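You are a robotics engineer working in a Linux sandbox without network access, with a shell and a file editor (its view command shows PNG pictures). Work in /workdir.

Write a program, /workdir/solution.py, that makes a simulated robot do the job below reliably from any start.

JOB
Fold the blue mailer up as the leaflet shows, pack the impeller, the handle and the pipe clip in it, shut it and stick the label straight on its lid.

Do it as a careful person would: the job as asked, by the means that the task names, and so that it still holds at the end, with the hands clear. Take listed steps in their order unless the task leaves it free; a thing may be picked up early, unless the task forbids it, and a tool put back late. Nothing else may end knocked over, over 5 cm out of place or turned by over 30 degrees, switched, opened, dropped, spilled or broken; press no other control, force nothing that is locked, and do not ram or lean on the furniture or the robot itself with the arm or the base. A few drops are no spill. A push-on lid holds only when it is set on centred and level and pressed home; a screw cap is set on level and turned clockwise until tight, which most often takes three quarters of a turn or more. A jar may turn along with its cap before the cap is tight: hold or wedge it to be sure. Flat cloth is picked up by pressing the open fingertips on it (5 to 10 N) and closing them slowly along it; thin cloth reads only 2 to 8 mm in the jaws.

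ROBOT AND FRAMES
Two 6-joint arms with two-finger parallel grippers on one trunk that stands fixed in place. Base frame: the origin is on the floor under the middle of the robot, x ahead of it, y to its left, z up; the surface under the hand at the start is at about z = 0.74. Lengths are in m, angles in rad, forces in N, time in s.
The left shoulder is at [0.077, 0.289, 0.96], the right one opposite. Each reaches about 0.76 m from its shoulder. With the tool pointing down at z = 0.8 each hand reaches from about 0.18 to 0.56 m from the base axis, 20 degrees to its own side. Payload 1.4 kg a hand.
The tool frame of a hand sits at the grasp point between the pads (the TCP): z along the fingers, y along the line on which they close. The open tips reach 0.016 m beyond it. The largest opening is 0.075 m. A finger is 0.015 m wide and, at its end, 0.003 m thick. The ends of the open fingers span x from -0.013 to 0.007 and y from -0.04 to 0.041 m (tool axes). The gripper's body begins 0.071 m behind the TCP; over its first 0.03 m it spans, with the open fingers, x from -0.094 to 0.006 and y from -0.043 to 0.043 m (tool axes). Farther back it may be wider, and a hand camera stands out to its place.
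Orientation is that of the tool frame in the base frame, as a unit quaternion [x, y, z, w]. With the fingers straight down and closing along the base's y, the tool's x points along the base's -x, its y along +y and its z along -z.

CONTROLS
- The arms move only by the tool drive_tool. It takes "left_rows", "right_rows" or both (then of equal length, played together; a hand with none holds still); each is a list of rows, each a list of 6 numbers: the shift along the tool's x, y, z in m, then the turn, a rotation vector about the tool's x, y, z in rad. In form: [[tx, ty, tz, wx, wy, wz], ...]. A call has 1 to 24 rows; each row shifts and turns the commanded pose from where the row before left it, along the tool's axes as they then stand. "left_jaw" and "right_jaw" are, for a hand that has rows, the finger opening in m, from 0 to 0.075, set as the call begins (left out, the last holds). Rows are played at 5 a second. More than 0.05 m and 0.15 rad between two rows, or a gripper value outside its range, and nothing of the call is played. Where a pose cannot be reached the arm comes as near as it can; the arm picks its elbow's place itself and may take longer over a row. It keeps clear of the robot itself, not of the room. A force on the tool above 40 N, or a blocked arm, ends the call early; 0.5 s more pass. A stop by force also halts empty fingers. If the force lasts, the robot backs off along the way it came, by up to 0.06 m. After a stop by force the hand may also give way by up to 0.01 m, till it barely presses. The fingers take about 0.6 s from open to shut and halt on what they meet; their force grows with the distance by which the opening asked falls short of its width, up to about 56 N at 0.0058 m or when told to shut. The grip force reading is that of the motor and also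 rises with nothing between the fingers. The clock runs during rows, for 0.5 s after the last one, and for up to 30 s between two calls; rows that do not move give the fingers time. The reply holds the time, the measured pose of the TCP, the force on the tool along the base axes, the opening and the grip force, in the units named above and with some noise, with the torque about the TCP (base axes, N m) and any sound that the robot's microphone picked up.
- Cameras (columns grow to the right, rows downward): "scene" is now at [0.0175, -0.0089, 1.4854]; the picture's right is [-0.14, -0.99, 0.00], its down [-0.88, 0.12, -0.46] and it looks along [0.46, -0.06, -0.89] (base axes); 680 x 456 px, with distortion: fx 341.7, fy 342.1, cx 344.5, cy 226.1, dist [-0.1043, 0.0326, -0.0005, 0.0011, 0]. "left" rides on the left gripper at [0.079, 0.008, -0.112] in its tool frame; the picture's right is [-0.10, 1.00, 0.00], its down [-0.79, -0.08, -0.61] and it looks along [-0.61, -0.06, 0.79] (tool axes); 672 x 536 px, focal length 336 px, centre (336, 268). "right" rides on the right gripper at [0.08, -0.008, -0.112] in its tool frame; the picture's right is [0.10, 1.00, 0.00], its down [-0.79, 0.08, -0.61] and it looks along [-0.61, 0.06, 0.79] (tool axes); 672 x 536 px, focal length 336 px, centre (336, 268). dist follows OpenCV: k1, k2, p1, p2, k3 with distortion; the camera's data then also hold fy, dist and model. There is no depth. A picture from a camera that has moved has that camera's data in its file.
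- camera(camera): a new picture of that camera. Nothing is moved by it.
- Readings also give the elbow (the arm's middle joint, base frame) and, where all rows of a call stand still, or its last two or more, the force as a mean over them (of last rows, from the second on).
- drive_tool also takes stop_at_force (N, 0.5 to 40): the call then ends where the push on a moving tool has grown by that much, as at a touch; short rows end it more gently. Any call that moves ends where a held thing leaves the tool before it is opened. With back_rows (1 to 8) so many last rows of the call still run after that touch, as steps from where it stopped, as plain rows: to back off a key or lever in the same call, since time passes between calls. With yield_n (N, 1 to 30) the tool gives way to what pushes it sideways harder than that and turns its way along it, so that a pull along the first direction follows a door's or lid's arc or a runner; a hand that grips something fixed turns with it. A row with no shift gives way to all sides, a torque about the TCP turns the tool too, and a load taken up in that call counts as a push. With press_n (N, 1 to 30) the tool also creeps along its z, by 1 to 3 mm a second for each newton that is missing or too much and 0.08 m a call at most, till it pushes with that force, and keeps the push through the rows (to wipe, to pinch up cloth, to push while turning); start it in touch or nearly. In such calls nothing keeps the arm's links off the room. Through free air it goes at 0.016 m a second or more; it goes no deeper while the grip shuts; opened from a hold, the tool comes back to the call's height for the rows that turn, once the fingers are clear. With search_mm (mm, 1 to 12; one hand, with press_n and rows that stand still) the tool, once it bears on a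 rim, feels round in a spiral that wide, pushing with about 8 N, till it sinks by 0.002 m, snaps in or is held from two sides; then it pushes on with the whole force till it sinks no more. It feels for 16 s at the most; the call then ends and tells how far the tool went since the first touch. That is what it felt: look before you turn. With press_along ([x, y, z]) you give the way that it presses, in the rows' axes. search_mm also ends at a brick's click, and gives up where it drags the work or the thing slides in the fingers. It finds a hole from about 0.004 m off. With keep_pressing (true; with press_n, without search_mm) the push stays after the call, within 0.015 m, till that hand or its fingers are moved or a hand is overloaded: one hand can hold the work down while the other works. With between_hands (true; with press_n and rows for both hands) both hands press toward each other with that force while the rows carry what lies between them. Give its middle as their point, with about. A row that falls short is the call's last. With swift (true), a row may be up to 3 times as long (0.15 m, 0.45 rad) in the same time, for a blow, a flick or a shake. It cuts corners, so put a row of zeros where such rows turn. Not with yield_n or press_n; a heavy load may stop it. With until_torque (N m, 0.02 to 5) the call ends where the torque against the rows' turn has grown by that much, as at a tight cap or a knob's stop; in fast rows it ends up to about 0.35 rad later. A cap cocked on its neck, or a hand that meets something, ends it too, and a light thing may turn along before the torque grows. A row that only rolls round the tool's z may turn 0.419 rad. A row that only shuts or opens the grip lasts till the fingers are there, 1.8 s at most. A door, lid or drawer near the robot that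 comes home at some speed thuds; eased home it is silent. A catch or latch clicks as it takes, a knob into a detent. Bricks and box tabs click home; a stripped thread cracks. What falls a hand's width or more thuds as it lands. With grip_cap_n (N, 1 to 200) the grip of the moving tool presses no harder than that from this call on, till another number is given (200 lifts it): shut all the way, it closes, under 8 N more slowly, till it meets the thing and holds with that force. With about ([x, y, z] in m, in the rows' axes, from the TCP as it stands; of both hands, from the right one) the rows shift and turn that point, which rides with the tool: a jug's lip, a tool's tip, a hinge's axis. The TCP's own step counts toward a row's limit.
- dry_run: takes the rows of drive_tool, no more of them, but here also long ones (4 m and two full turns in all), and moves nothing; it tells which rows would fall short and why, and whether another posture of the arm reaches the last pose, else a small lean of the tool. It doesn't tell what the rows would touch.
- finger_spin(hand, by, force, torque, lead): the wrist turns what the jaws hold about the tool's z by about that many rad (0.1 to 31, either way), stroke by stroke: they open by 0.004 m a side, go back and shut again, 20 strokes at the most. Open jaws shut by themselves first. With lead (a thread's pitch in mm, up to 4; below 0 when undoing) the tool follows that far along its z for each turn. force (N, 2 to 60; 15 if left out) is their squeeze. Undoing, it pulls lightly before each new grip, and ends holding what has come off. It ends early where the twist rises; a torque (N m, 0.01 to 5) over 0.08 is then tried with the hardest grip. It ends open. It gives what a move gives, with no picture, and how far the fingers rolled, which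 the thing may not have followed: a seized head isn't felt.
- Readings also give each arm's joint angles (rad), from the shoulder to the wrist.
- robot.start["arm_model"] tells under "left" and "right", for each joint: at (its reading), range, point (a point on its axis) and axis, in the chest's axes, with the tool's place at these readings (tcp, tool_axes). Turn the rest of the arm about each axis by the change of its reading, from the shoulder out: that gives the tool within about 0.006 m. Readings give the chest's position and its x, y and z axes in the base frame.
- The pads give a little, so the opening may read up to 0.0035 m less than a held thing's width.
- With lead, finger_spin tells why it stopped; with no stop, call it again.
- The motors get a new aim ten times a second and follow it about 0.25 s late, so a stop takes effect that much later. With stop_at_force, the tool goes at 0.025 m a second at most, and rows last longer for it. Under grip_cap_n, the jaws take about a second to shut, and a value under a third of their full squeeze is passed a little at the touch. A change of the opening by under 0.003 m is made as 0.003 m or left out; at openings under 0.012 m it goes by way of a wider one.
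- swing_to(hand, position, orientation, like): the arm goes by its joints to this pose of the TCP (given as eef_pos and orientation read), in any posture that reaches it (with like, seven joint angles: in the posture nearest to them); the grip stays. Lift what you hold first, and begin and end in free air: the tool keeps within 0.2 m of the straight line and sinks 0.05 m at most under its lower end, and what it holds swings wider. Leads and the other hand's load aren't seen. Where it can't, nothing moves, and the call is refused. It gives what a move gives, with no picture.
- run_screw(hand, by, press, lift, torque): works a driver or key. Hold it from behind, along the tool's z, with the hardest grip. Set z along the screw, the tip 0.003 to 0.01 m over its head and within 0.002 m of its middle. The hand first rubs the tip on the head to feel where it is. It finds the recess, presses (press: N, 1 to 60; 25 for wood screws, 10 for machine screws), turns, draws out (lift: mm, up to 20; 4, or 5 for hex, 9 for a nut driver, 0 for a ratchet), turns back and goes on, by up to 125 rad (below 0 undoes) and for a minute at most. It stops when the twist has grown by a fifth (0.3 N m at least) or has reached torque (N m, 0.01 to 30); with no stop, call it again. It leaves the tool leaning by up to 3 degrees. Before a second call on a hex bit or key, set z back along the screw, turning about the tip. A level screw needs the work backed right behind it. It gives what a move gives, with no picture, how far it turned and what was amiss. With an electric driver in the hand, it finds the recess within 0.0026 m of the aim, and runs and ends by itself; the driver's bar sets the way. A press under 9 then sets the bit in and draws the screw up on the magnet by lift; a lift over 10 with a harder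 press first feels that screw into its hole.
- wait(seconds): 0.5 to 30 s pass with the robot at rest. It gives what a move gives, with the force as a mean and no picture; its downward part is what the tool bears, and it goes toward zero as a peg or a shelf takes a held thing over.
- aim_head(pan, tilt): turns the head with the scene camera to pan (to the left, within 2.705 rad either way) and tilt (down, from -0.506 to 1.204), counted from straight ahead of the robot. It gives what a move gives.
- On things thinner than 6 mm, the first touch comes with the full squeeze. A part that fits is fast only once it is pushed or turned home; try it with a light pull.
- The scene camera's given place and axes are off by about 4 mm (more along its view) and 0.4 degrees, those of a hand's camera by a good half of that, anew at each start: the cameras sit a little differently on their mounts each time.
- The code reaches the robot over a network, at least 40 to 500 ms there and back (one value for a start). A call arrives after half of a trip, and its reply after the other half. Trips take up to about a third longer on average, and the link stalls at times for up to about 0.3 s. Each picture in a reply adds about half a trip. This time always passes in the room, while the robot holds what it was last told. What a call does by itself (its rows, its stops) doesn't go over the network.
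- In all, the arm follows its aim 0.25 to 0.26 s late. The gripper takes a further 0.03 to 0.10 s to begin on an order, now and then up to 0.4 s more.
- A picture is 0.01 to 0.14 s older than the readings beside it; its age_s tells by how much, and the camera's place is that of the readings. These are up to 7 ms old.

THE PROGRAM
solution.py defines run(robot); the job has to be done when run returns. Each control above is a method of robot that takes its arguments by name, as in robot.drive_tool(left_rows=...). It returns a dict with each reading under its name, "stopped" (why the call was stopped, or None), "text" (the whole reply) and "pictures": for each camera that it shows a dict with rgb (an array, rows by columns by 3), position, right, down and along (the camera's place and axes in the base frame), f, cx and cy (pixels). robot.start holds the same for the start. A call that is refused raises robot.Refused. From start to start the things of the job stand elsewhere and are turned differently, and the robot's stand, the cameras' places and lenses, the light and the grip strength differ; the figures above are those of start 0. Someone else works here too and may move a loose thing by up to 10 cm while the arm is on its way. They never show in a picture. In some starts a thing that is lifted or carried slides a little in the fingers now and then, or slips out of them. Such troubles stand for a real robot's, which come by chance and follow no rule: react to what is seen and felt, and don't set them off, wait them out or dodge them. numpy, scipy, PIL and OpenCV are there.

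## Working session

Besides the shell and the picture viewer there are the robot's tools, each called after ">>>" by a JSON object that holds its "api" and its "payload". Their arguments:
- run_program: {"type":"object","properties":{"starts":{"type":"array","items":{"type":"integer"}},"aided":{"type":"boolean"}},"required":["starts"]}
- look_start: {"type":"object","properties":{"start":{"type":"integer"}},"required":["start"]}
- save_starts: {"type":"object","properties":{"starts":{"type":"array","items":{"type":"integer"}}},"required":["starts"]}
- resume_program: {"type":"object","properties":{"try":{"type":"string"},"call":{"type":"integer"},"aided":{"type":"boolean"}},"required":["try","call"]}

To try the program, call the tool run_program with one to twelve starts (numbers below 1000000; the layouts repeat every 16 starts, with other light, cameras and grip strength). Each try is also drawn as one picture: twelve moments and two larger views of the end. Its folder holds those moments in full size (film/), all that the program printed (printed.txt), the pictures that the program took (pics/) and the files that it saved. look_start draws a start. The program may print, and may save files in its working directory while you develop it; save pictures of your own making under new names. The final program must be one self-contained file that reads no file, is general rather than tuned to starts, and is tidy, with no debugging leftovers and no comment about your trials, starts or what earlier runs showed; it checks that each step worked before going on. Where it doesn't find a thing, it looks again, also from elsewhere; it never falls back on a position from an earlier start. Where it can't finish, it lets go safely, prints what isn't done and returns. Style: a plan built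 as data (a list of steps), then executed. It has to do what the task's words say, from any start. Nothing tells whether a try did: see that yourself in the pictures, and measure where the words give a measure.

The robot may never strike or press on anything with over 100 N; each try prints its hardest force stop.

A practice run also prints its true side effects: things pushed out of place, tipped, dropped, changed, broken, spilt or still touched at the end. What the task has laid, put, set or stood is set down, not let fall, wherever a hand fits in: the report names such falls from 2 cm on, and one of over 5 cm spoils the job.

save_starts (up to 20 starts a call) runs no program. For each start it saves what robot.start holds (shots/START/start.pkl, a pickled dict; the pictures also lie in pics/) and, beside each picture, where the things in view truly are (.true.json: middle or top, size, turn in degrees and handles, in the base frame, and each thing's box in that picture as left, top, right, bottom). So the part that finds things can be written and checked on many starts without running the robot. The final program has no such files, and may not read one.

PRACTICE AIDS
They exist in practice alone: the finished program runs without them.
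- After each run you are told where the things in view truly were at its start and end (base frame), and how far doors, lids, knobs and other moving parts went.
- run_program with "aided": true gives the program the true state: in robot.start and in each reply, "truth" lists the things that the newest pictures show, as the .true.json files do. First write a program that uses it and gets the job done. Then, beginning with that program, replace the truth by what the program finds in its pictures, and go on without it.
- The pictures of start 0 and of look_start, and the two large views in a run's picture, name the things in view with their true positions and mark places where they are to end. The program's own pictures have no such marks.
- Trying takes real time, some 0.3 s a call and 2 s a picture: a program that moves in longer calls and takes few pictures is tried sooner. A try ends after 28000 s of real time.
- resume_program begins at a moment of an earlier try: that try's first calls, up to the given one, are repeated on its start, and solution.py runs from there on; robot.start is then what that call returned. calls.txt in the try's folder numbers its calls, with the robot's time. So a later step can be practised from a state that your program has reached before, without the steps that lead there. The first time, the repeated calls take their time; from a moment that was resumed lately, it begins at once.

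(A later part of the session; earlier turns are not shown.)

>>> {"api": "run_program", "payload": {"starts": [225,226,228,229,230,231,232,233,234,237,238,255], "aided": true}}

```text
start 225: the program ran to its end; ended at 1686 s after 845 calls; force stops 0; side effects: none; picture: runs/119_start225/film.png
truly, at the start (base frame, m): blue mailer middle [0.305, -0.021, 0.741], turned -112.0 degrees; impeller middle [0.258, 0.278, 0.748], turned -168.0 degrees; blue mailer inside top [0.309, -0.023, 0.743], turned -112.0 degrees; handle middle [0.361, 0.253, 0.748], turned 154.0 degrees; pipe clip middle [0.545, 0.149, 0.748], turned -111.0 degrees; label middle [0.518, -0.318, 0.815], turned -99.0 degrees; blue mailer left inner wall middle [0.38, 0.161, 0.741], turned to 0.0 degrees (shut 90.0, open 0.0); blue mailer left wall top middle [0.366, 0.127, 0.741], turned to 0.0 degrees (shut 90.0, open 0.0); blue mailer left outer wall middle [0.352, 0.092, 0.741], turned to -0.0 degrees (shut 90.0, open 0.0); blue mailer left front ear middle [0.265, 0.114, 0.741], turned to -0.0 degrees (shut 90.0, open 0.0); blue mailer right outer wall middle [0.259, -0.135, 0.741], turned to -0.0 degrees (shut 90.0, open 0.0); blue mailer left back ear middle [0.43, 0.047, 0.741], turned to 0.0 degrees (shut 90.0, open 0.0); blue mailer right back ear middle [0.346, -0.157, 0.741], turned to 0.0 degrees (shut 90.0, open 0.0); blue mailer right wall top middle [0.245, -0.169, 0.741], turned to 0.0 degrees (shut 90.0, open 0.0); blue mailer back wall middle [0.389, -0.056, 0.741], turned to -0.0 degrees (shut 90.0, open 0.0); blue mailer right inner wall middle [0.231, -0.203, 0.741], turned to 0.0 degrees (shut 90.0, open 0.0)
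truly, at the end (base frame, m): label middle [0.375, 0.006, 0.81], turned -64.0 degrees; blue mailer left wall top middle [0.328, 0.103, 0.809], turned to 91.1 degrees (shut 90.0, open 0.0); label feeder middle [0.555, -0.324, 0.777], turned -99.0 degrees; blue mailer left outer wall middle [0.326, 0.106, 0.776], turned to 89.6 degrees (shut 90.0, open 0.0); blue mailer left lid wing middle [0.332, 0.096, 0.783], turned to 90.6 degrees (shut 90.0, open 0.0)
truly, parts that move: blue mailer left inner wall turns from 90 (shut) to 0 (open) degrees: 0 at the start, 0 to 110.3 on the way, 88.3 at the end; blue mailer left wall top turns from 90 (shut) to 0 (open) degrees: 0 at the start, -0.1 to 99.6 on the way, 91.1 at the end; blue mailer left outer wall turns from 90 (shut) to 0 (open) degrees: -0 at the start, -0 to 90.4 on the way, 89.6 at the end; blue mailer left front ear turns from 90 (shut) to 0 (open) degrees: -0 at the start, -0 to 145.2 on the way, 89.5 at the end; blue mailer right outer wall turns from 90 (shut) to 0 (open) degrees: -0 at the start, -0.1 to 90.4 on the way, 89.6 at the end; blue mailer left back ear turns from 90 (shut) to 0 (open) degrees: 0 at the start, -23.9 to 151.1 on the way, 89.5 at the end; blue mailer right back ear turns from 90 (shut) to 0 (open) degrees: 0 at the start, -23.9 to 148.8 on the way, 89.7 at the end; blue mailer right wall top turns from 90 (shut) to 0 (open) degrees: 0 at the start, -0.1 to 99.8 on the way, 90.4 at the end
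END 56 845

start 226: the program ran to its end; ended at 1763 s after 895 calls; force stops 0; side effects: none; picture: runs/119_start226/film.png
truly, at the start (base frame, m): blue mailer middle [0.491, -0.005, 0.741], turned -152.0 degrees; impeller middle [0.389, 0.212, 0.748], turned 159.0 degrees; blue mailer inside top [0.493, -0.008, 0.743], turned -152.0 degrees; handle middle [0.272, 0.103, 0.748], turned 155.0 degrees; pipe clip middle [0.468, 0.338, 0.748], turned -101.0 degrees; label middle [0.272, -0.371, 0.815], turned -97.0 degrees; blue mailer right inner wall middle [0.318, -0.097, 0.741], turned to 0.0 degrees (shut 90.0, open 0.0); blue mailer right wall top middle [0.35, -0.08, 0.741], turned to 0.0 degrees (shut 90.0, open 0.0); blue mailer right outer wall middle [0.383, -0.062, 0.741], turned to -0.0 degrees (shut 90.0, open 0.0); blue mailer right front ear middle [0.352, 0.022, 0.741], turned to -0.0 degrees (shut 90.0, open 0.0); blue mailer right back ear middle [0.436, -0.135, 0.741], turned to 0.0 degrees (shut 90.0, open 0.0); blue mailer front wall middle [0.449, 0.075, 0.741], turned to 0.0 degrees (shut 90.0, open 0.0); blue mailer left front ear middle [0.547, 0.126, 0.741], turned to -0.0 degrees (shut 90.0, open 0.0); blue mailer right lid wing middle [0.486, -0.211, 0.741], turned to 0.0 degrees (shut 90.0, open 0.0); blue mailer back wall middle [0.534, -0.085, 0.741], turned to -0.0 degrees (shut 90.0, open 0.0); label feeder middle [0.309, -0.376, 0.777], turned -97.0 degrees
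truly, at the end (base frame, m): blue mailer middle [0.375, 0.022, 0.741], turned -64.0 degrees; label middle [0.384, 0.006, 0.809], turned -64.0 degrees; label feeder middle [0.31, -0.376, 0.777], turned -97.0 degrees; blue mailer left wall top middle [0.338, 0.099, 0.809], turned to 92.7 degrees (shut 90.0, open 0.0); blue mailer left outer wall middle [0.337, 0.102, 0.776], turned to 89.6 degrees (shut 90.0, open 0.0); blue mailer left lid wing middle [0.344, 0.091, 0.782], turned to 93.5 degrees (shut 90.0, open 0.0)
truly, parts that move: blue mailer right inner wall turns from 90 (shut) to 0 (open) degrees: 0 at the start, 0 to 110.3 on the way, 88.9 at the end; blue mailer right wall top turns from 90 (shut) to 0 (open) degrees: 0 at the start, -0.1 to 99.7 on the way, 90.5 at the end; blue mailer right outer wall turns from 90 (shut) to 0 (open) degrees: -0 at the start, -0 to 90.4 on the way, 89.6 at the end; blue mailer right front ear turns from 90 (shut) to 0 (open) degrees: -0 at the start, -0 to 146.3 on the way, 89.5 at the end; blue mailer right back ear turns from 90 (shut) to 0 (open) degrees: 0 at the start, -30.8 to 157.1 on the way, 90 at the end; blue mailer front wall turns from 90 (shut) to 0 (open) degrees: 0 at the start, 0 to 89.5 on the way, 89.4 at the end; blue mailer left front ear turns from 90 (shut) to 0 (open) degrees: -0 at the start, -0 to 145.6 on the way, 89.5 at the end; blue mailer right lid wing turns from 90 (shut) to 0 (open) degrees: 0 at the start, 0 to 160.1 on the way, 92.1 at the end
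END 56 895

start 228: the program ran to its end; ended at 1676 s after 860 calls; force stops 0; side effects: none; picture: runs/119_start228/film.png
truly, at the start (base frame, m): blue mailer middle [0.387, -0.105, 0.741], turned -117.0 degrees; impeller middle [0.372, 0.144, 0.748], turned -23.0 degrees; blue mailer inside top [0.39, -0.107, 0.743], turned -117.0 degrees; handle middle [0.475, 0.181, 0.748], turned 29.0 degrees; pipe clip middle [0.334, 0.232, 0.748], turned 53.0 degrees; label middle [0.343, -0.389, 0.815], turned -93.0 degrees; blue mailer right front ear middle [0.257, -0.163, 0.741], turned to -0.0 degrees (shut 90.0, open 0.0); blue mailer right outer wall middle [0.331, -0.214, 0.741], turned to -0.0 degrees (shut 90.0, open 0.0); blue mailer front wall middle [0.306, -0.064, 0.741], turned to 0.0 degrees (shut 90.0, open 0.0); blue mailer right wall top middle [0.314, -0.248, 0.741], turned to 0.0 degrees (shut 90.0, open 0.0); blue mailer right inner wall middle [0.298, -0.281, 0.741], turned to 0.0 degrees (shut 90.0, open 0.0); blue mailer right back ear middle [0.416, -0.244, 0.741], turned to 0.0 degrees (shut 90.0, open 0.0); blue mailer back wall middle [0.468, -0.146, 0.741], turned to -0.0 degrees (shut 90.0, open 0.0); blue mailer left front ear middle [0.357, 0.033, 0.741], turned to -0.0 degrees (shut 90.0, open 0.0); blue mailer left outer wall middle [0.442, 0.004, 0.741], turned to -0.0 degrees (shut 90.0, open 0.0); label feeder middle [0.381, -0.391, 0.777], turned -93.0 degrees
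truly, at the end (base frame, m): label middle [0.387, 0.001, 0.81], turned -65.0 degrees; label feeder middle [0.381, -0.391, 0.777], turned -93.0 degrees; blue mailer left wall top middle [0.342, 0.095, 0.81], turned to 89.7 degrees (shut 90.0, open 0.0); blue mailer left outer wall middle [0.34, 0.098, 0.776], turned to 89.6 degrees (shut 90.0, open 0.0); blue mailer left lid wing middle [0.347, 0.088, 0.783], turned to 91.8 degrees (shut 90.0, open 0.0)
truly, parts that move: blue mailer right front ear turns from 90 (shut) to 0 (open) degrees: -0 at the start, -0 to 149.5 on the way, 89.5 at the end; blue mailer right outer wall turns from 90 (shut) to 0 (open) degrees: -0 at the start, -0.1 to 90.4 on the way, 89.6 at the end; blue mailer front wall turns from 90 (shut) to 0 (open) degrees: 0 at the start, 0 to 96.4 on the way, 89.4 at the end; blue mailer right wall top turns from 90 (shut) to 0 (open) degrees: 0 at the start, -0.1 to 99.9 on the way, 90.8 at the end; blue mailer right inner wall turns from 90 (shut) to 0 (open) degrees: 0 at the start, 0 to 105.9 on the way, 88.6 at the end; blue mailer right back ear turns from 90 (shut) to 0 (open) degrees: 0 at the start, -24.9 to 149.2 on the way, 90 at the end; blue mailer back wall turns from 90 (shut) to 0 (open) degrees: -0 at the start, -0 to 146.7 on the way, 90.9 at the end; blue mailer left front ear turns from 90 (shut) to 0 (open) degrees: -0 at the start, -0 to 146.9 on the way, 89.5 at the end
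END 56 860

start 229: the program ran to its end; ended at 1691 s after 884 calls; force stops 0; side effects: wp label is still touched; picture: runs/119_start229/film.png
truly, at the start (base frame, m): blue mailer middle [0.327, -0.083, 0.741], turned -104.0 degrees; impeller middle [0.507, 0.085, 0.748], turned 26.0 degrees; blue mailer inside top [0.331, -0.084, 0.743], turned -104.0 degrees; handle middle [0.43, 0.287, 0.748], turned 113.0 degrees; pipe clip middle [0.514, 0.286, 0.748], turned 140.0 degrees; label middle [0.462, -0.372, 0.815], turned -58.0 degrees; blue mailer right outer wall middle [0.297, -0.202, 0.741], turned to -0.0 degrees (shut 90.0, open 0.0); blue mailer left inner wall middle [0.375, 0.107, 0.741], turned to 0.0 degrees (shut 90.0, open 0.0); blue mailer left wall top middle [0.366, 0.072, 0.741], turned to 0.0 degrees (shut 90.0, open 0.0); blue mailer left front ear middle [0.267, 0.045, 0.741], turned to -0.0 degrees (shut 90.0, open 0.0); blue mailer front wall middle [0.239, -0.061, 0.741], turned to 0.0 degrees (shut 90.0, open 0.0); blue mailer right front ear middle [0.213, -0.168, 0.741], turned to -0.0 degrees (shut 90.0, open 0.0); blue mailer right wall top middle [0.288, -0.238, 0.741], turned to 0.0 degrees (shut 90.0, open 0.0); blue mailer right back ear middle [0.386, -0.212, 0.741], turned to 0.0 degrees (shut 90.0, open 0.0); blue mailer back wall middle [0.415, -0.105, 0.741], turned to -0.0 degrees (shut 90.0, open 0.0); blue mailer left outer wall middle [0.357, 0.036, 0.741], turned to -0.0 degrees (shut 90.0, open 0.0)
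truly, at the end (base frame, m): label middle [0.375, -0.429, 1.044], turned -19.0 degrees; label feeder middle [0.494, -0.352, 0.777], turned -58.0 degrees; blue mailer left wall top middle [0.365, 0.087, 0.81], turned to 89.7 degrees (shut 90.0, open 0.0); blue mailer left outer wall middle [0.364, 0.09, 0.776], turned to 89.6 degrees (shut 90.0, open 0.0); blue mailer left lid wing middle [0.372, 0.079, 0.782], turned to 94.0 degrees (shut 90.0, open 0.0)
truly, parts that move: blue mailer right outer wall turns from 90 (shut) to 0 (open) degrees: -0 at the start, -0 to 90.4 on the way, 89.6 at the end; blue mailer left inner wall turns from 90 (shut) to 0 (open) degrees: 0 at the start, 0 to 110.2 on the way, 89.7 at the end; blue mailer left wall top turns from 90 (shut) to 0 (open) degrees: 0 at the start, -0.1 to 96 on the way, 89.7 at the end; blue mailer left front ear turns from 90 (shut) to 0 (open) degrees: -0 at the start, -0 to 145.9 on the way, 89.5 at the end; blue mailer front wall turns from 90 (shut) to 0 (open) degrees: 0 at the start, 0 to 99.1 on the way, 89.4 at the end; blue mailer right front ear turns from 90 (shut) to 0 (open) degrees: -0 at the start, -0 to 144.9 on the way, 89.5 at the end; blue mailer right wall top turns from 90 (shut) to 0 (open) degrees: 0 at the start, -0.1 to 99.6 on the way, 92.8 at the end; blue mailer right back ear turns from 90 (shut) to 0 (open) degrees: 0 at the start, -19.3 to 153.8 on the way, 90 at the end
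EXC 3 @66 the move was cut short: stopped in row 5 (left hand): the held thing left the tool; the commanded pose is now  ['clear_away', 'shelve', 'move']
EXC 55 @797 the mailer has been moved ['lay_label', 'watch', 'look']
EXC 55 @829 the mailer has been moved ['lay_label', 'watch']
EXC 55 @845 the mailer has been moved ['lay_label', 'watch']
EXC 55 @861 the mailer has been moved ['lay_label', 'watch']
EXC 55 @877 the mailer has been moved ['lay_label', 'watch']
END 55 884

start 230: the program ran to its end; ended at 1880 s after 860 calls; force stops 0; side effects: none; picture: runs/119_start230/film.png
truly, at the start (base frame, m): blue mailer middle [0.298, -0.04, 0.741], turned -103.0 degrees; impeller middle [0.482, 0.077, 0.748], turned -128.0 degrees; blue mailer inside top [0.302, -0.041, 0.743], turned -103.0 degrees; handle middle [0.444, 0.295, 0.748], turned 140.0 degrees; pipe clip middle [0.552, 0.167, 0.748], turned 65.0 degrees; label middle [0.382, -0.415, 0.815], turned -125.0 degrees; blue mailer left inner wall middle [0.342, 0.151, 0.741], turned to 0.0 degrees (shut 90.0, open 0.0); blue mailer left wall top middle [0.334, 0.116, 0.741], turned to 0.0 degrees (shut 90.0, open 0.0); blue mailer left outer wall middle [0.325, 0.079, 0.741], turned to -0.0 degrees (shut 90.0, open 0.0); blue mailer left front ear middle [0.236, 0.087, 0.741], turned to -0.0 degrees (shut 90.0, open 0.0); blue mailer left back ear middle [0.409, 0.047, 0.741], turned to 0.0 degrees (shut 90.0, open 0.0); blue mailer right outer wall middle [0.27, -0.16, 0.741], turned to -0.0 degrees (shut 90.0, open 0.0); blue mailer right front ear middle [0.186, -0.128, 0.741], turned to -0.0 degrees (shut 90.0, open 0.0); blue mailer front wall middle [0.21, -0.02,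 0.741], turned to 0.0 degrees (shut 90.0, open 0.0); blue mailer right wall top middle [0.262, -0.196, 0.741], turned to 0.0 degrees (shut 90.0, open 0.0); blue mailer right back ear middle [0.36, -0.167, 0.741], turned to 0.0 degrees (shut 90.0, open 0.0)
truly, at the end (base frame, m): label middle [0.385, 0.002, 0.81], turned -64.0 degrees; label feeder middle [0.413, -0.437, 0.777], turned -126.0 degrees; blue mailer left wall top middle [0.339, 0.096, 0.809], turned to 91.1 degrees (shut 90.0, open 0.0); blue mailer left outer wall middle [0.338, 0.099, 0.776], turned to 89.6 degrees (shut 90.0, open 0.0); blue mailer left lid wing middle [0.344, 0.089, 0.783], turned to 91.4 degrees (shut 90.0, open 0.0)
truly, parts that move: blue mailer left inner wall turns from 90 (shut) to 0 (open) degrees: 0 at the start, 0 to 107.8 on the way, 88.3 at the end; blue mailer left wall top turns from 90 (shut) to 0 (open) degrees: 0 at the start, -0.1 to 99.2 on the way, 91.1 at the end; blue mailer left outer wall turns from 90 (shut) to 0 (open) degrees: -0 at the start, -0.1 to 90.4 on the way, 89.6 at the end; blue mailer left front ear turns from 90 (shut) to 0 (open) degrees: -0 at the start, -0 to 144.7 on the way, 89.5 at the end; blue mailer left back ear turns from 90 (shut) to 0 (open) degrees: 0 at the start, -23.2 to 143.2 on the way, 90 at the end; blue mailer right outer wall turns from 90 (shut) to 0 (open) degrees: -0 at the start, -0 to 90.4 on the way, 89.6 at the end; blue mailer right front ear turns from 90 (shut) to 0 (open) degrees: -0 at the start, -0 to 148.2 on the way, 89.5 at the end; blue mailer front wall turns from 90 (shut) to 0 (open) degrees: 0 at the start, 0 to 89.5 on the way, 89.4 at the end
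END 56 860

start 231: the program ran to its end; ended at 1556 s after 827 calls; force stops 0; side effects: none; picture: runs/119_start231/film.png
truly, at the start (base frame, m): blue mailer middle [0.322, -0.021, 0.741], turned -147.0 degrees; impeller middle [0.215, 0.322, 0.748], turned -173.0 degrees; blue mailer inside top [0.324, -0.025, 0.743], turned -147.0 degrees; handle middle [0.4, 0.29, 0.748], turned 112.0 degrees; pipe clip middle [0.52, 0.246, 0.748], turned 114.0 degrees; label middle [0.475, -0.358, 0.815], turned -67.0 degrees; blue mailer back wall middle [0.371, -0.098, 0.741], turned to -0.0 degrees (shut 90.0, open 0.0); blue mailer right back ear middle [0.277, -0.156, 0.741], turned to 0.0 degrees (shut 90.0, open 0.0); blue mailer right outer wall middle [0.219, -0.088, 0.741], turned to -0.0 degrees (shut 90.0, open 0.0); blue mailer left front ear middle [0.366, 0.113, 0.741], turned to -0.0 degrees (shut 90.0, open 0.0); blue mailer lid middle [0.419, -0.172, 0.741], turned to -0.0 degrees (shut 90.0, open 0.0); blue mailer right wall top middle [0.187, -0.108, 0.741], turned to -0.0 degrees (shut 90.0, open 0.0); blue mailer right lid wing middle [0.333, -0.228, 0.741], turned to 0.0 degrees (shut 90.0, open 0.0); blue mailer front wall middle [0.273, 0.054, 0.741], turned to 0.0 degrees (shut 90.0, open 0.0); blue mailer left back ear middle [0.462, -0.037, 0.741], turned to 0.0 degrees (shut 90.0, open 0.0); blue mailer right front ear middle [0.181, -0.006, 0.741], turned to -0.0 degrees (shut 90.0, open 0.0)
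truly, at the end (base frame, m): label middle [0.387, 0.0, 0.81], turned -64.0 degrees; label feeder middle [0.51, -0.344, 0.777], turned -67.0 degrees; blue mailer left wall top middle [0.341, 0.095, 0.809], turned to 91.1 degrees (shut 90.0, open 0.0); blue mailer left outer wall middle [0.339, 0.098, 0.776], turned to 89.6 degrees (shut 90.0, open 0.0); blue mailer left lid wing middle [0.346, 0.087, 0.783], turned to 92.8 degrees (shut 90.0, open 0.0)
truly, parts that move: blue mailer back wall turns from 90 (shut) to 0 (open) degrees: -0 at the start, -0 to 148.4 on the way, 90.9 at the end; blue mailer right back ear turns from 90 (shut) to 0 (open) degrees: 0 at the start, -28.6 to 155 on the way, 90 at the end; blue mailer right outer wall turns from 90 (shut) to 0 (open) degrees: -0 at the start, -0 to 90.4 on the way, 89.6 at the end; blue mailer left front ear turns from 90 (shut) to 0 (open) degrees: -0 at the start, -0 to 145.8 on the way, 89.5 at the end; blue mailer lid turns from 90 (shut) to 0 (open) degrees: -0 at the start, -4.2 to 91.5 on the way, 90.5 at the end; blue mailer right wall top turns from 90 (shut) to 0 (open) degrees: -0 at the start, -0.1 to 99.7 on the way, 90.8 at the end; blue mailer right lid wing turns from 90 (shut) to 0 (open) degrees: 0 at the start, 0 to 158.2 on the way, 93.6 at the end; blue mailer front wall turns from 90 (shut) to 0 (open) degrees: 0 at the start, 0 to 91 on the way, 89.4 at the end
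EXC 5 @90 the right hand can't reach [0.559, -0.162, 0.876] ['lay_out', 'shove', 'stroke']
END 56 827

start 232: the program ran to its end; ended at 1849 s after 906 calls; force stops 0; side effects: wp label is still touched; picture: runs/119_start232/film.png
truly, at the start (base frame, m): blue mailer middle [0.389, -0.215, 0.741], turned -65.0 degrees; impeller middle [0.295, 0.108, 0.748], turned 57.0 degrees; blue mailer inside top [0.392, -0.213, 0.743], turned -65.0 degrees; handle middle [0.472, 0.091, 0.748], turned -36.0 degrees; pipe clip middle [0.343, 0.243, 0.748], turned -4.0 degrees; label middle [0.329, -0.518, 0.815], turned -65.0 degrees; blue mailer left inner wall middle [0.306, -0.036, 0.741], turned to 0.0 degrees (shut 90.0, open 0.0); blue mailer left wall top middle [0.322, -0.069, 0.741], turned to 0.0 degrees (shut 90.0, open 0.0); blue mailer left outer wall middle [0.337, -0.103, 0.741], turned to -0.0 degrees (shut 90.0, open 0.0); blue mailer left front ear middle [0.262, -0.152, 0.741], turned to -0.0 degrees (shut 90.0, open 0.0); blue mailer front wall middle [0.307, -0.252, 0.741], turned to 0.0 degrees (shut 90.0, open 0.0); blue mailer left back ear middle [0.424, -0.077, 0.741], turned to 0.0 degrees (shut 90.0, open 0.0); blue mailer right front ear middle [0.353, -0.352, 0.741], turned to -0.0 degrees (shut 90.0, open 0.0); blue mailer left lid wing middle [0.509, -0.047, 0.741], turned to 0.0 degrees (shut 90.0, open 0.0); blue mailer back wall middle [0.471, -0.177, 0.741], turned to -0.0 degrees (shut 90.0, open 0.0); blue mailer right outer wall middle [0.44, -0.326, 0.741], turned to -0.0 degrees (shut 90.0, open 0.0)
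truly, at the end (base frame, m): label middle [0.377, -0.42, 1.049], turned -16.0 degrees; label feeder middle [0.363, -0.502, 0.777], turned -65.0 degrees; blue mailer left wall top middle [0.359, 0.092, 0.809], turned to 92.4 degrees (shut 90.0, open 0.0); blue mailer left outer wall middle [0.358, 0.095, 0.776], turned to 89.6 degrees (shut 90.0, open 0.0)
truly, parts that move: blue mailer left inner wall turns from 90 (shut) to 0 (open) degrees: 0 at the start, 0 to 110.8 on the way, 87 at the end; blue mailer left wall top turns from 90 (shut) to 0 (open) degrees: 0 at the start, -0.1 to 99.6 on the way, 92.4 at the end; blue mailer left outer wall turns from 90 (shut) to 0 (open) degrees: -0 at the start, -1.8 to 90.4 on the way, 89.6 at the end; blue mailer left front ear turns from 90 (shut) to 0 (open) degrees: -0 at the start, -0 to 144.2 on the way, 89.5 at the end; blue mailer front wall turns from 90 (shut) to 0 (open) degrees: 0 at the start, 0 to 98.1 on the way, 89.4 at the end; blue mailer left back ear turns from 90 (shut) to 0 (open) degrees: 0 at the start, -23.7 to 143.7 on the way, 89.7 at the end; blue mailer right front ear turns from 90 (shut) to 0 (open) degrees: -0 at the start, -0 to 145 on the way, 89.5 at the end; blue mailer left lid wing turns from 90 (shut) to 0 (open) degrees: 0 at the start, 0 to 153.7 on the way, 90.4 at the end
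EXC 55 @817 the mailer has been moved ['lay_label', 'watch', 'look']
EXC 55 @849 the mailer has been moved ['lay_label', 'watch']
EXC 55 @866 the mailer has been moved ['lay_label', 'watch']
EXC 55 @882 the mailer has been moved ['lay_label', 'watch']
EXC 55 @898 the mailer has been moved ['lay_label', 'watch']
END 55 906

start 233: the program ran to its end; ended at 1556 s after 767 calls; force stops 0; side effects: none; picture: runs/119_start233/film.png
truly, at the start (base frame, m): blue mailer middle [0.331, 0.04, 0.741], turned -94.0 degrees; impeller middle [0.332, 0.407, 0.748], turned 144.0 degrees; blue mailer inside top [0.335, 0.039, 0.743], turned -94.0 degrees; handle middle [0.434, 0.305, 0.748], turned 166.0 degrees; pipe clip middle [0.331, 0.327, 0.748], turned -89.0 degrees; label middle [0.4, -0.236, 0.815], turned -110.0 degrees; blue mailer front wall middle [0.241, 0.046, 0.741], turned to 0.0 degrees (shut 90.0, open 0.0); blue mailer right front ear middle [0.234, -0.064, 0.741], turned to -0.0 degrees (shut 90.0, open 0.0); blue mailer right outer wall middle [0.322, -0.083, 0.741], turned to -0.0 degrees (shut 90.0, open 0.0); blue mailer right wall top middle [0.319, -0.12, 0.741], turned to 0.0 degrees (shut 90.0, open 0.0); blue mailer left inner wall middle [0.345, 0.236, 0.741], turned to 0.0 degrees (shut 90.0, open 0.0); blue mailer left front ear middle [0.25, 0.156, 0.741], turned to -0.0 degrees (shut 90.0, open 0.0); blue mailer back wall middle [0.421, 0.033, 0.741], turned to -0.0 degrees (shut 90.0, open 0.0); blue mailer left wall top middle [0.343, 0.199, 0.741], turned to 0.0 degrees (shut 90.0, open 0.0); blue mailer right back ear middle [0.412, -0.077, 0.741], turned to 0.0 degrees (shut 90.0, open 0.0); blue mailer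 right inner wall middle [0.317, -0.156, 0.741], turned to 0.0 degrees (shut 90.0, open 0.0)
truly, at the end (base frame, m): label middle [0.382, 0.085, 0.81], turned -63.0 degrees; blue mailer left wall top middle [0.338, 0.178, 0.81], turned to 79.9 degrees (shut 90.0, open 0.0); label feeder middle [0.435, -0.249, 0.777], turned -110.0 degrees; blue mailer left outer wall middle [0.336, 0.181, 0.776], turned to 89.7 degrees (shut 90.0, open 0.0); blue mailer left inner wall middle [0.339, 0.175, 0.777], turned to 99.4 degrees (shut 90.0, open 0.0); blue mailer lid middle [0.377, 0.103, 0.808], turned to 90.6 degrees (shut 90.0, open 0.0); blue mailer back wall middle [0.426, 0.128, 0.776], turned to 90.9 degrees (shut 90.0, open 0.0); blue mailer tuck flap middle [0.329, 0.078, 0.776], turned to 89.0 degrees (shut 90.0, open 0.0); blue mailer front wall middle [0.326, 0.076, 0.775], turned to 89.4 degrees (shut 90.0, open 0.0)
truly, parts that move: blue mailer front wall turns from 90 (shut) to 0 (open) degrees: 0 at the start, 0 to 99 on the way, 89.4 at the end; blue mailer right front ear turns from 90 (shut) to 0 (open) degrees: -0 at the start, -0 to 144.3 on the way, 89.5 at the end; blue mailer right outer wall turns from 90 (shut) to 0 (open) degrees: -0 at the start, -0 to 90.4 on the way, 89.6 at the end; blue mailer right wall top turns from 90 (shut) to 0 (open) degrees: 0 at the start, -0.1 to 99.8 on the way, 90 at the end; blue mailer left inner wall turns from 90 (shut) to 0 (open) degrees: 0 at the start, 0 to 111.7 on the way, 99.4 at the end; blue mailer left front ear turns from 90 (shut) to 0 (open) degrees: -0 at the start, -0 to 146.5 on the way, 89.5 at the end; blue mailer back wall turns from 90 (shut) to 0 (open) degrees: -0 at the start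, -0 to 143.8 on the way, 90.9 at the end; blue mailer left wall top turns from 90 (shut) to 0 (open) degrees: 0 at the start, -0.1 to 81.9 on the way, 79.9 at the end
END 56 767

start 234: the program ran to its end; ended at 1847 s after 905 calls; force stops 0; side effects: none; picture: runs/119_start234/film.png
truly, at the start (base frame, m): blue mailer middle [0.331, -0.155, 0.741], turned -114.0 degrees; impeller middle [0.284, 0.184, 0.748], turned 34.0 degrees; blue mailer inside top [0.335, -0.157, 0.743], turned -114.0 degrees; handle middle [0.396, 0.206, 0.748], turned 20.0 degrees; pipe clip middle [0.441, 0.113, 0.748], turned -170.0 degrees; label middle [0.483, -0.459, 0.815], turned -53.0 degrees; blue mailer back wall middle [0.414, -0.192, 0.741], turned to -0.0 degrees (shut 90.0, open 0.0); blue mailer right back ear middle [0.368, -0.292, 0.741], turned to 0.0 degrees (shut 90.0, open 0.0); blue mailer left front ear middle [0.294, -0.019, 0.741], turned to -0.0 degrees (shut 90.0, open 0.0); blue mailer right outer wall middle [0.282, -0.267, 0.741], turned to -0.0 degrees (shut 90.0, open 0.0); blue mailer right wall top middle [0.266, -0.301, 0.741], turned to 0.0 degrees (shut 90.0, open 0.0); blue mailer right lid wing middle [0.454, -0.321, 0.741], turned to 0.0 degrees (shut 90.0, open 0.0); blue mailer lid middle [0.495, -0.228, 0.741], turned to -0.0 degrees (shut 90.0, open 0.0); blue mailer left inner wall middle [0.41, 0.025, 0.741], turned to 0.0 degrees (shut 90.0, open 0.0); blue mailer left wall top middle [0.396, -0.009, 0.741], turned to 0.0 degrees (shut 90.0, open 0.0); blue mailer left outer wall middle [0.38, -0.043, 0.741], turned to -0.0 degrees (shut 90.0, open 0.0)
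truly, at the end (base frame, m): label middle [0.408, -0.001, 0.81], turned -60.0 degrees; label feeder middle [0.513, -0.436, 0.777], turned -53.0 degrees; blue mailer left wall top middle [0.355, 0.089, 0.81], turned to 89.9 degrees (shut 90.0, open 0.0); blue mailer left outer wall middle [0.353, 0.092, 0.776], turned to 89.6 degrees (shut 90.0, open 0.0); blue mailer left lid wing middle [0.361, 0.081, 0.783], turned to 93.0 degrees (shut 90.0, open 0.0)
truly, parts that move: blue mailer back wall turns from 90 (shut) to 0 (open) degrees: -0 at the start, -0 to 146.3 on the way, 90.9 at the end; blue mailer right back ear turns from 90 (shut) to 0 (open) degrees: 0 at the start, -23.5 to 157.6 on the way, 89.5 at the end; blue mailer left front ear turns from 90 (shut) to 0 (open) degrees: -0 at the start, -0 to 146.8 on the way, 89.5 at the end; blue mailer right outer wall turns from 90 (shut) to 0 (open) degrees: -0 at the start, -0 to 90.4 on the way, 89.6 at the end; blue mailer right wall top turns from 90 (shut) to 0 (open) degrees: 0 at the start, -0.1 to 99.5 on the way, 90.1 at the end; blue mailer right lid wing turns from 90 (shut) to 0 (open) degrees: 0 at the start, 0 to 156.1 on the way, 92.2 at the end; blue mailer lid turns from 90 (shut) to 0 (open) degrees: -0 at the start, -3.6 to 91.5 on the way, 90.9 at the end; blue mailer left inner wall turns from 90 (shut) to 0 (open) degrees: 0 at the start, 0 to 108.9 on the way, 89.5 at the end
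EXC 55 @793 the mailer has been moved ['lay_label', 'watch', 'look']
END 56 905

start 237: the program ran to its end; ended at 1629 s after 811 calls; force stops 0; side effects: none; picture: runs/119_start237/film.png
truly, at the start (base frame, m): blue mailer middle [0.436, -0.102, 0.741], turned -61.0 degrees; impeller middle [0.325, 0.299, 0.748], turned 6.0 degrees; blue mailer inside top [0.44, -0.1, 0.743], turned -61.0 degrees; handle middle [0.377, 0.19, 0.748], turned 14.0 degrees; pipe clip middle [0.589, 0.167, 0.748], turned -139.0 degrees; label middle [0.536, -0.405, 0.815], turned -83.0 degrees; blue mailer left front ear middle [0.305, -0.049, 0.741], turned to -0.0 degrees (shut 90.0, open 0.0); blue mailer front wall middle [0.357, -0.145, 0.741], turned to 0.0 degrees (shut 90.0, open 0.0); blue mailer left outer wall middle [0.377, 0.005, 0.741], turned to -0.0 degrees (shut 90.0, open 0.0); blue mailer left wall top middle [0.358, 0.038, 0.741], turned to 0.0 degrees (shut 90.0, open 0.0); blue mailer left inner wall middle [0.341, 0.07, 0.741], turned to 0.0 degrees (shut 90.0, open 0.0); blue mailer right front ear middle [0.412, -0.241, 0.741], turned to -0.0 degrees (shut 90.0, open 0.0); blue mailer left back ear middle [0.461, 0.038, 0.741], turned to 0.0 degrees (shut 90.0, open 0.0); blue mailer back wall middle [0.515, -0.058, 0.741], turned to -0.0 degrees (shut 90.0, open 0.0); blue mailer right outer wall middle [0.496, -0.209, 0.741], turned to -0.0 degrees (shut 90.0, open 0.0); blue mailer right wall top middle [0.514, -0.241, 0.741], turned to 0.0 degrees (shut 90.0, open 0.0)
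truly, at the end (base frame, m): label middle [0.391, 0.0, 0.81], turned -65.0 degrees; label feeder middle [0.573, -0.4, 0.777], turned -83.0 degrees; blue mailer left wall top middle [0.347, 0.095, 0.809], turned to 90.9 degrees (shut 90.0, open 0.0); blue mailer left outer wall middle [0.345, 0.098, 0.776], turned to 89.6 degrees (shut 90.0, open 0.0); blue mailer left lid wing middle [0.352, 0.087, 0.783], turned to 92.7 degrees (shut 90.0, open 0.0)
truly, parts that move: blue mailer left front ear turns from 90 (shut) to 0 (open) degrees: -0 at the start, -0 to 145.8 on the way, 89.5 at the end; blue mailer front wall turns from 90 (shut) to 0 (open) degrees: 0 at the start, 0 to 97.8 on the way, 89.4 at the end; blue mailer left outer wall turns from 90 (shut) to 0 (open) degrees: -0 at the start, -0 to 90.4 on the way, 89.6 at the end; blue mailer left wall top turns from 90 (shut) to 0 (open) degrees: 0 at the start, -0.1 to 98.2 on the way, 90.9 at the end; blue mailer left inner wall turns from 90 (shut) to 0 (open) degrees: 0 at the start, 0 to 106.4 on the way, 88.5 at the end; blue mailer right front ear turns from 90 (shut) to 0 (open) degrees: -0 at the start, -0 to 144.7 on the way, 89.5 at the end; blue mailer left back ear turns from 90 (shut) to 0 (open) degrees: 0 at the start, -16 to 142.4 on the way, 89.8 at the end; blue mailer back wall turns from 90 (shut) to 0 (open) degrees: -0 at the start, -0 to 143.5 on the way, 90.9 at the end
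END 56 811

start 238: the program ran to its end; ended at 1780 s after 924 calls; force stops 0; side effects: none; picture: runs/119_start238/film.png
truly, at the start (base frame, m): blue mailer middle [0.254, -0.045, 0.741], turned -88.0 degrees; impeller middle [0.456, 0.253, 0.748], turned 74.0 degrees; blue mailer inside top [0.258, -0.045, 0.743], turned -88.0 degrees; handle middle [0.56, 0.297, 0.748], turned -159.0 degrees; pipe clip middle [0.363, 0.233, 0.748], turned -2.0 degrees; label middle [0.432, -0.377, 0.815], turned -82.0 degrees; blue mailer back wall middle [0.345, -0.042, 0.741], turned to -0.0 degrees (shut 90.0, open 0.0); blue mailer right back ear middle [0.346, -0.152, 0.741], turned to 0.0 degrees (shut 90.0, open 0.0); blue mailer right outer wall middle [0.258, -0.167, 0.741], turned to -0.0 degrees (shut 90.0, open 0.0); blue mailer right wall top middle [0.259, -0.205, 0.741], turned to 0.0 degrees (shut 90.0, open 0.0); blue mailer right lid wing middle [0.436, -0.142, 0.741], turned to 0.0 degrees (shut 90.0, open 0.0); blue mailer lid middle [0.433, -0.04, 0.741], turned to -0.0 degrees (shut 90.0, open 0.0); blue mailer right inner wall middle [0.26, -0.242, 0.741], turned to 0.0 degrees (shut 90.0, open 0.0); blue mailer front wall middle [0.164, -0.048, 0.741], turned to -0.0 degrees (shut 90.0, open 0.0); blue mailer right front ear middle [0.168, -0.158, 0.741], turned to -0.0 degrees (shut 90.0, open 0.0); blue mailer left back ear middle [0.34, 0.068, 0.741], turned to 0.0 degrees (shut 90.0, open 0.0)
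truly, at the end (base frame, m): label middle [0.393, 0.007, 0.809], turned -60.0 degrees; label feeder middle [0.469, -0.371, 0.777], turned -82.0 degrees; blue mailer left wall top middle [0.342, 0.099, 0.809], turned to 91.4 degrees (shut 90.0, open 0.0); blue mailer left outer wall middle [0.34, 0.102, 0.776], turned to 89.6 degrees (shut 90.0, open 0.0); blue mailer left lid wing middle [0.347, 0.093, 0.782], turned to 89.7 degrees (shut 90.0, open 0.0)
truly, parts that move: blue mailer back wall turns from 90 (shut) to 0 (open) degrees: -0 at the start, -0 to 146.4 on the way, 90.9 at the end; blue mailer right back ear turns from 90 (shut) to 0 (open) degrees: 0 at the start, -23.8 to 152 on the way, 90 at the end; blue mailer right outer wall turns from 90 (shut) to 0 (open) degrees: -0 at the start, -0 to 90.4 on the way, 89.6 at the end; blue mailer right wall top turns from 90 (shut) to 0 (open) degrees: 0 at the start, -0.1 to 99.7 on the way, 90.3 at the end; blue mailer right lid wing turns from 90 (shut) to 0 (open) degrees: 0 at the start, 0 to 161.5 on the way, 96.5 at the end; blue mailer lid turns from 90 (shut) to 0 (open) degrees: -0 at the start, -11.9 to 91.5 on the way, 91.5 at the end; blue mailer right inner wall turns from 90 (shut) to 0 (open) degrees: 0 at the start, 0 to 106.8 on the way, 89.1 at the end; blue mailer front wall turns from 90 (shut) to 0 (open) degrees: -0 at the start, -0 to 98.1 on the way, 89.4 at the end
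END 56 924

start 255: the program ran to its end; ended at 1784 s after 945 calls; force stops 0; side effects: none; picture: runs/119_start255/film.png
truly, at the start (base frame, m): blue mailer middle [0.582, -0.053, 0.741], turned 98.0 degrees; impeller middle [0.429, 0.315, 0.748], turned 42.0 degrees; blue mailer inside top [0.578, -0.053, 0.743], turned 98.0 degrees; handle middle [0.537, 0.282, 0.748], turned -20.0 degrees; pipe clip middle [0.353, 0.228, 0.748], turned -85.0 degrees; label middle [0.389, -0.294, 0.815], turned -82.0 degrees; blue mailer tuck flap middle [0.32, -0.091, 0.741], turned to -0.0 degrees (shut 90.0, open 0.0); blue mailer lid middle [0.404, -0.079, 0.741], turned to -0.0 degrees (shut 90.0, open 0.0); blue mailer right lid wing middle [0.389, 0.022, 0.741], turned to 0.0 degrees (shut 90.0, open 0.0); blue mailer left lid wing middle [0.419, -0.18, 0.741], turned to 0.0 degrees (shut 90.0, open 0.0); blue mailer back wall middle [0.492, -0.066, 0.741], turned to -0.0 degrees (shut 90.0, open 0.0); label feeder middle [0.426, -0.289, 0.777], turned -82.0 degrees; blue mailer right back ear middle [0.477, 0.043, 0.741], turned to 0.0 degrees (shut 90.0, open 0.0); blue mailer left back ear middle [0.509, -0.174, 0.741], turned to 0.0 degrees (shut 90.0, open 0.0); blue mailer right outer wall middle [0.564, 0.069, 0.741], turned to -0.0 degrees (shut 90.0, open 0.0); blue mailer left outer wall middle [0.599, -0.174, 0.741], turned to -0.0 degrees (shut 90.0, open 0.0)
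truly, at the end (base frame, m): label middle [0.383, 0.031, 0.809], turned -66.0 degrees; label feeder middle [0.426, -0.289, 0.777], turned -82.0 degrees; blue mailer left wall top middle [0.342, 0.127, 0.809], turned to 92.7 degrees (shut 90.0, open 0.0); blue mailer left outer wall middle [0.34, 0.13, 0.776], turned to 89.6 degrees (shut 90.0, open 0.0); blue mailer lid middle [0.377, 0.049, 0.808], turned to 91.1 degrees (shut 90.0, open 0.0)
truly, parts that move: blue mailer tuck flap turns from 90 (shut) to 0 (open) degrees: -0 at the start, -0 to 130 on the way, 88.5 at the end; blue mailer lid turns from 90 (shut) to 0 (open) degrees: -0 at the start, -8.6 to 91.5 on the way, 91.1 at the end; blue mailer right lid wing turns from 90 (shut) to 0 (open) degrees: 0 at the start, 0 to 152.1 on the way, 90.4 at the end; blue mailer left lid wing turns from 90 (shut) to 0 (open) degrees: 0 at the start, 0 to 155.7 on the way, 92.4 at the end; blue mailer back wall turns from 90 (shut) to 0 (open) degrees: -0 at the start, -0 to 144.3 on the way, 90.9 at the end; blue mailer right back ear turns from 90 (shut) to 0 (open) degrees: 0 at the start, -18.2 to 149.3 on the way, 90 at the end; blue mailer left back ear turns from 90 (shut) to 0 (open) degrees: 0 at the start, -18.2 to 137.6 on the way, 89.5 at the end; blue mailer right outer wall turns from 90 (shut) to 0 (open) degrees: -0 at the start, -0 to 90.4 on the way, 89.6 at the end
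END 56 945
```

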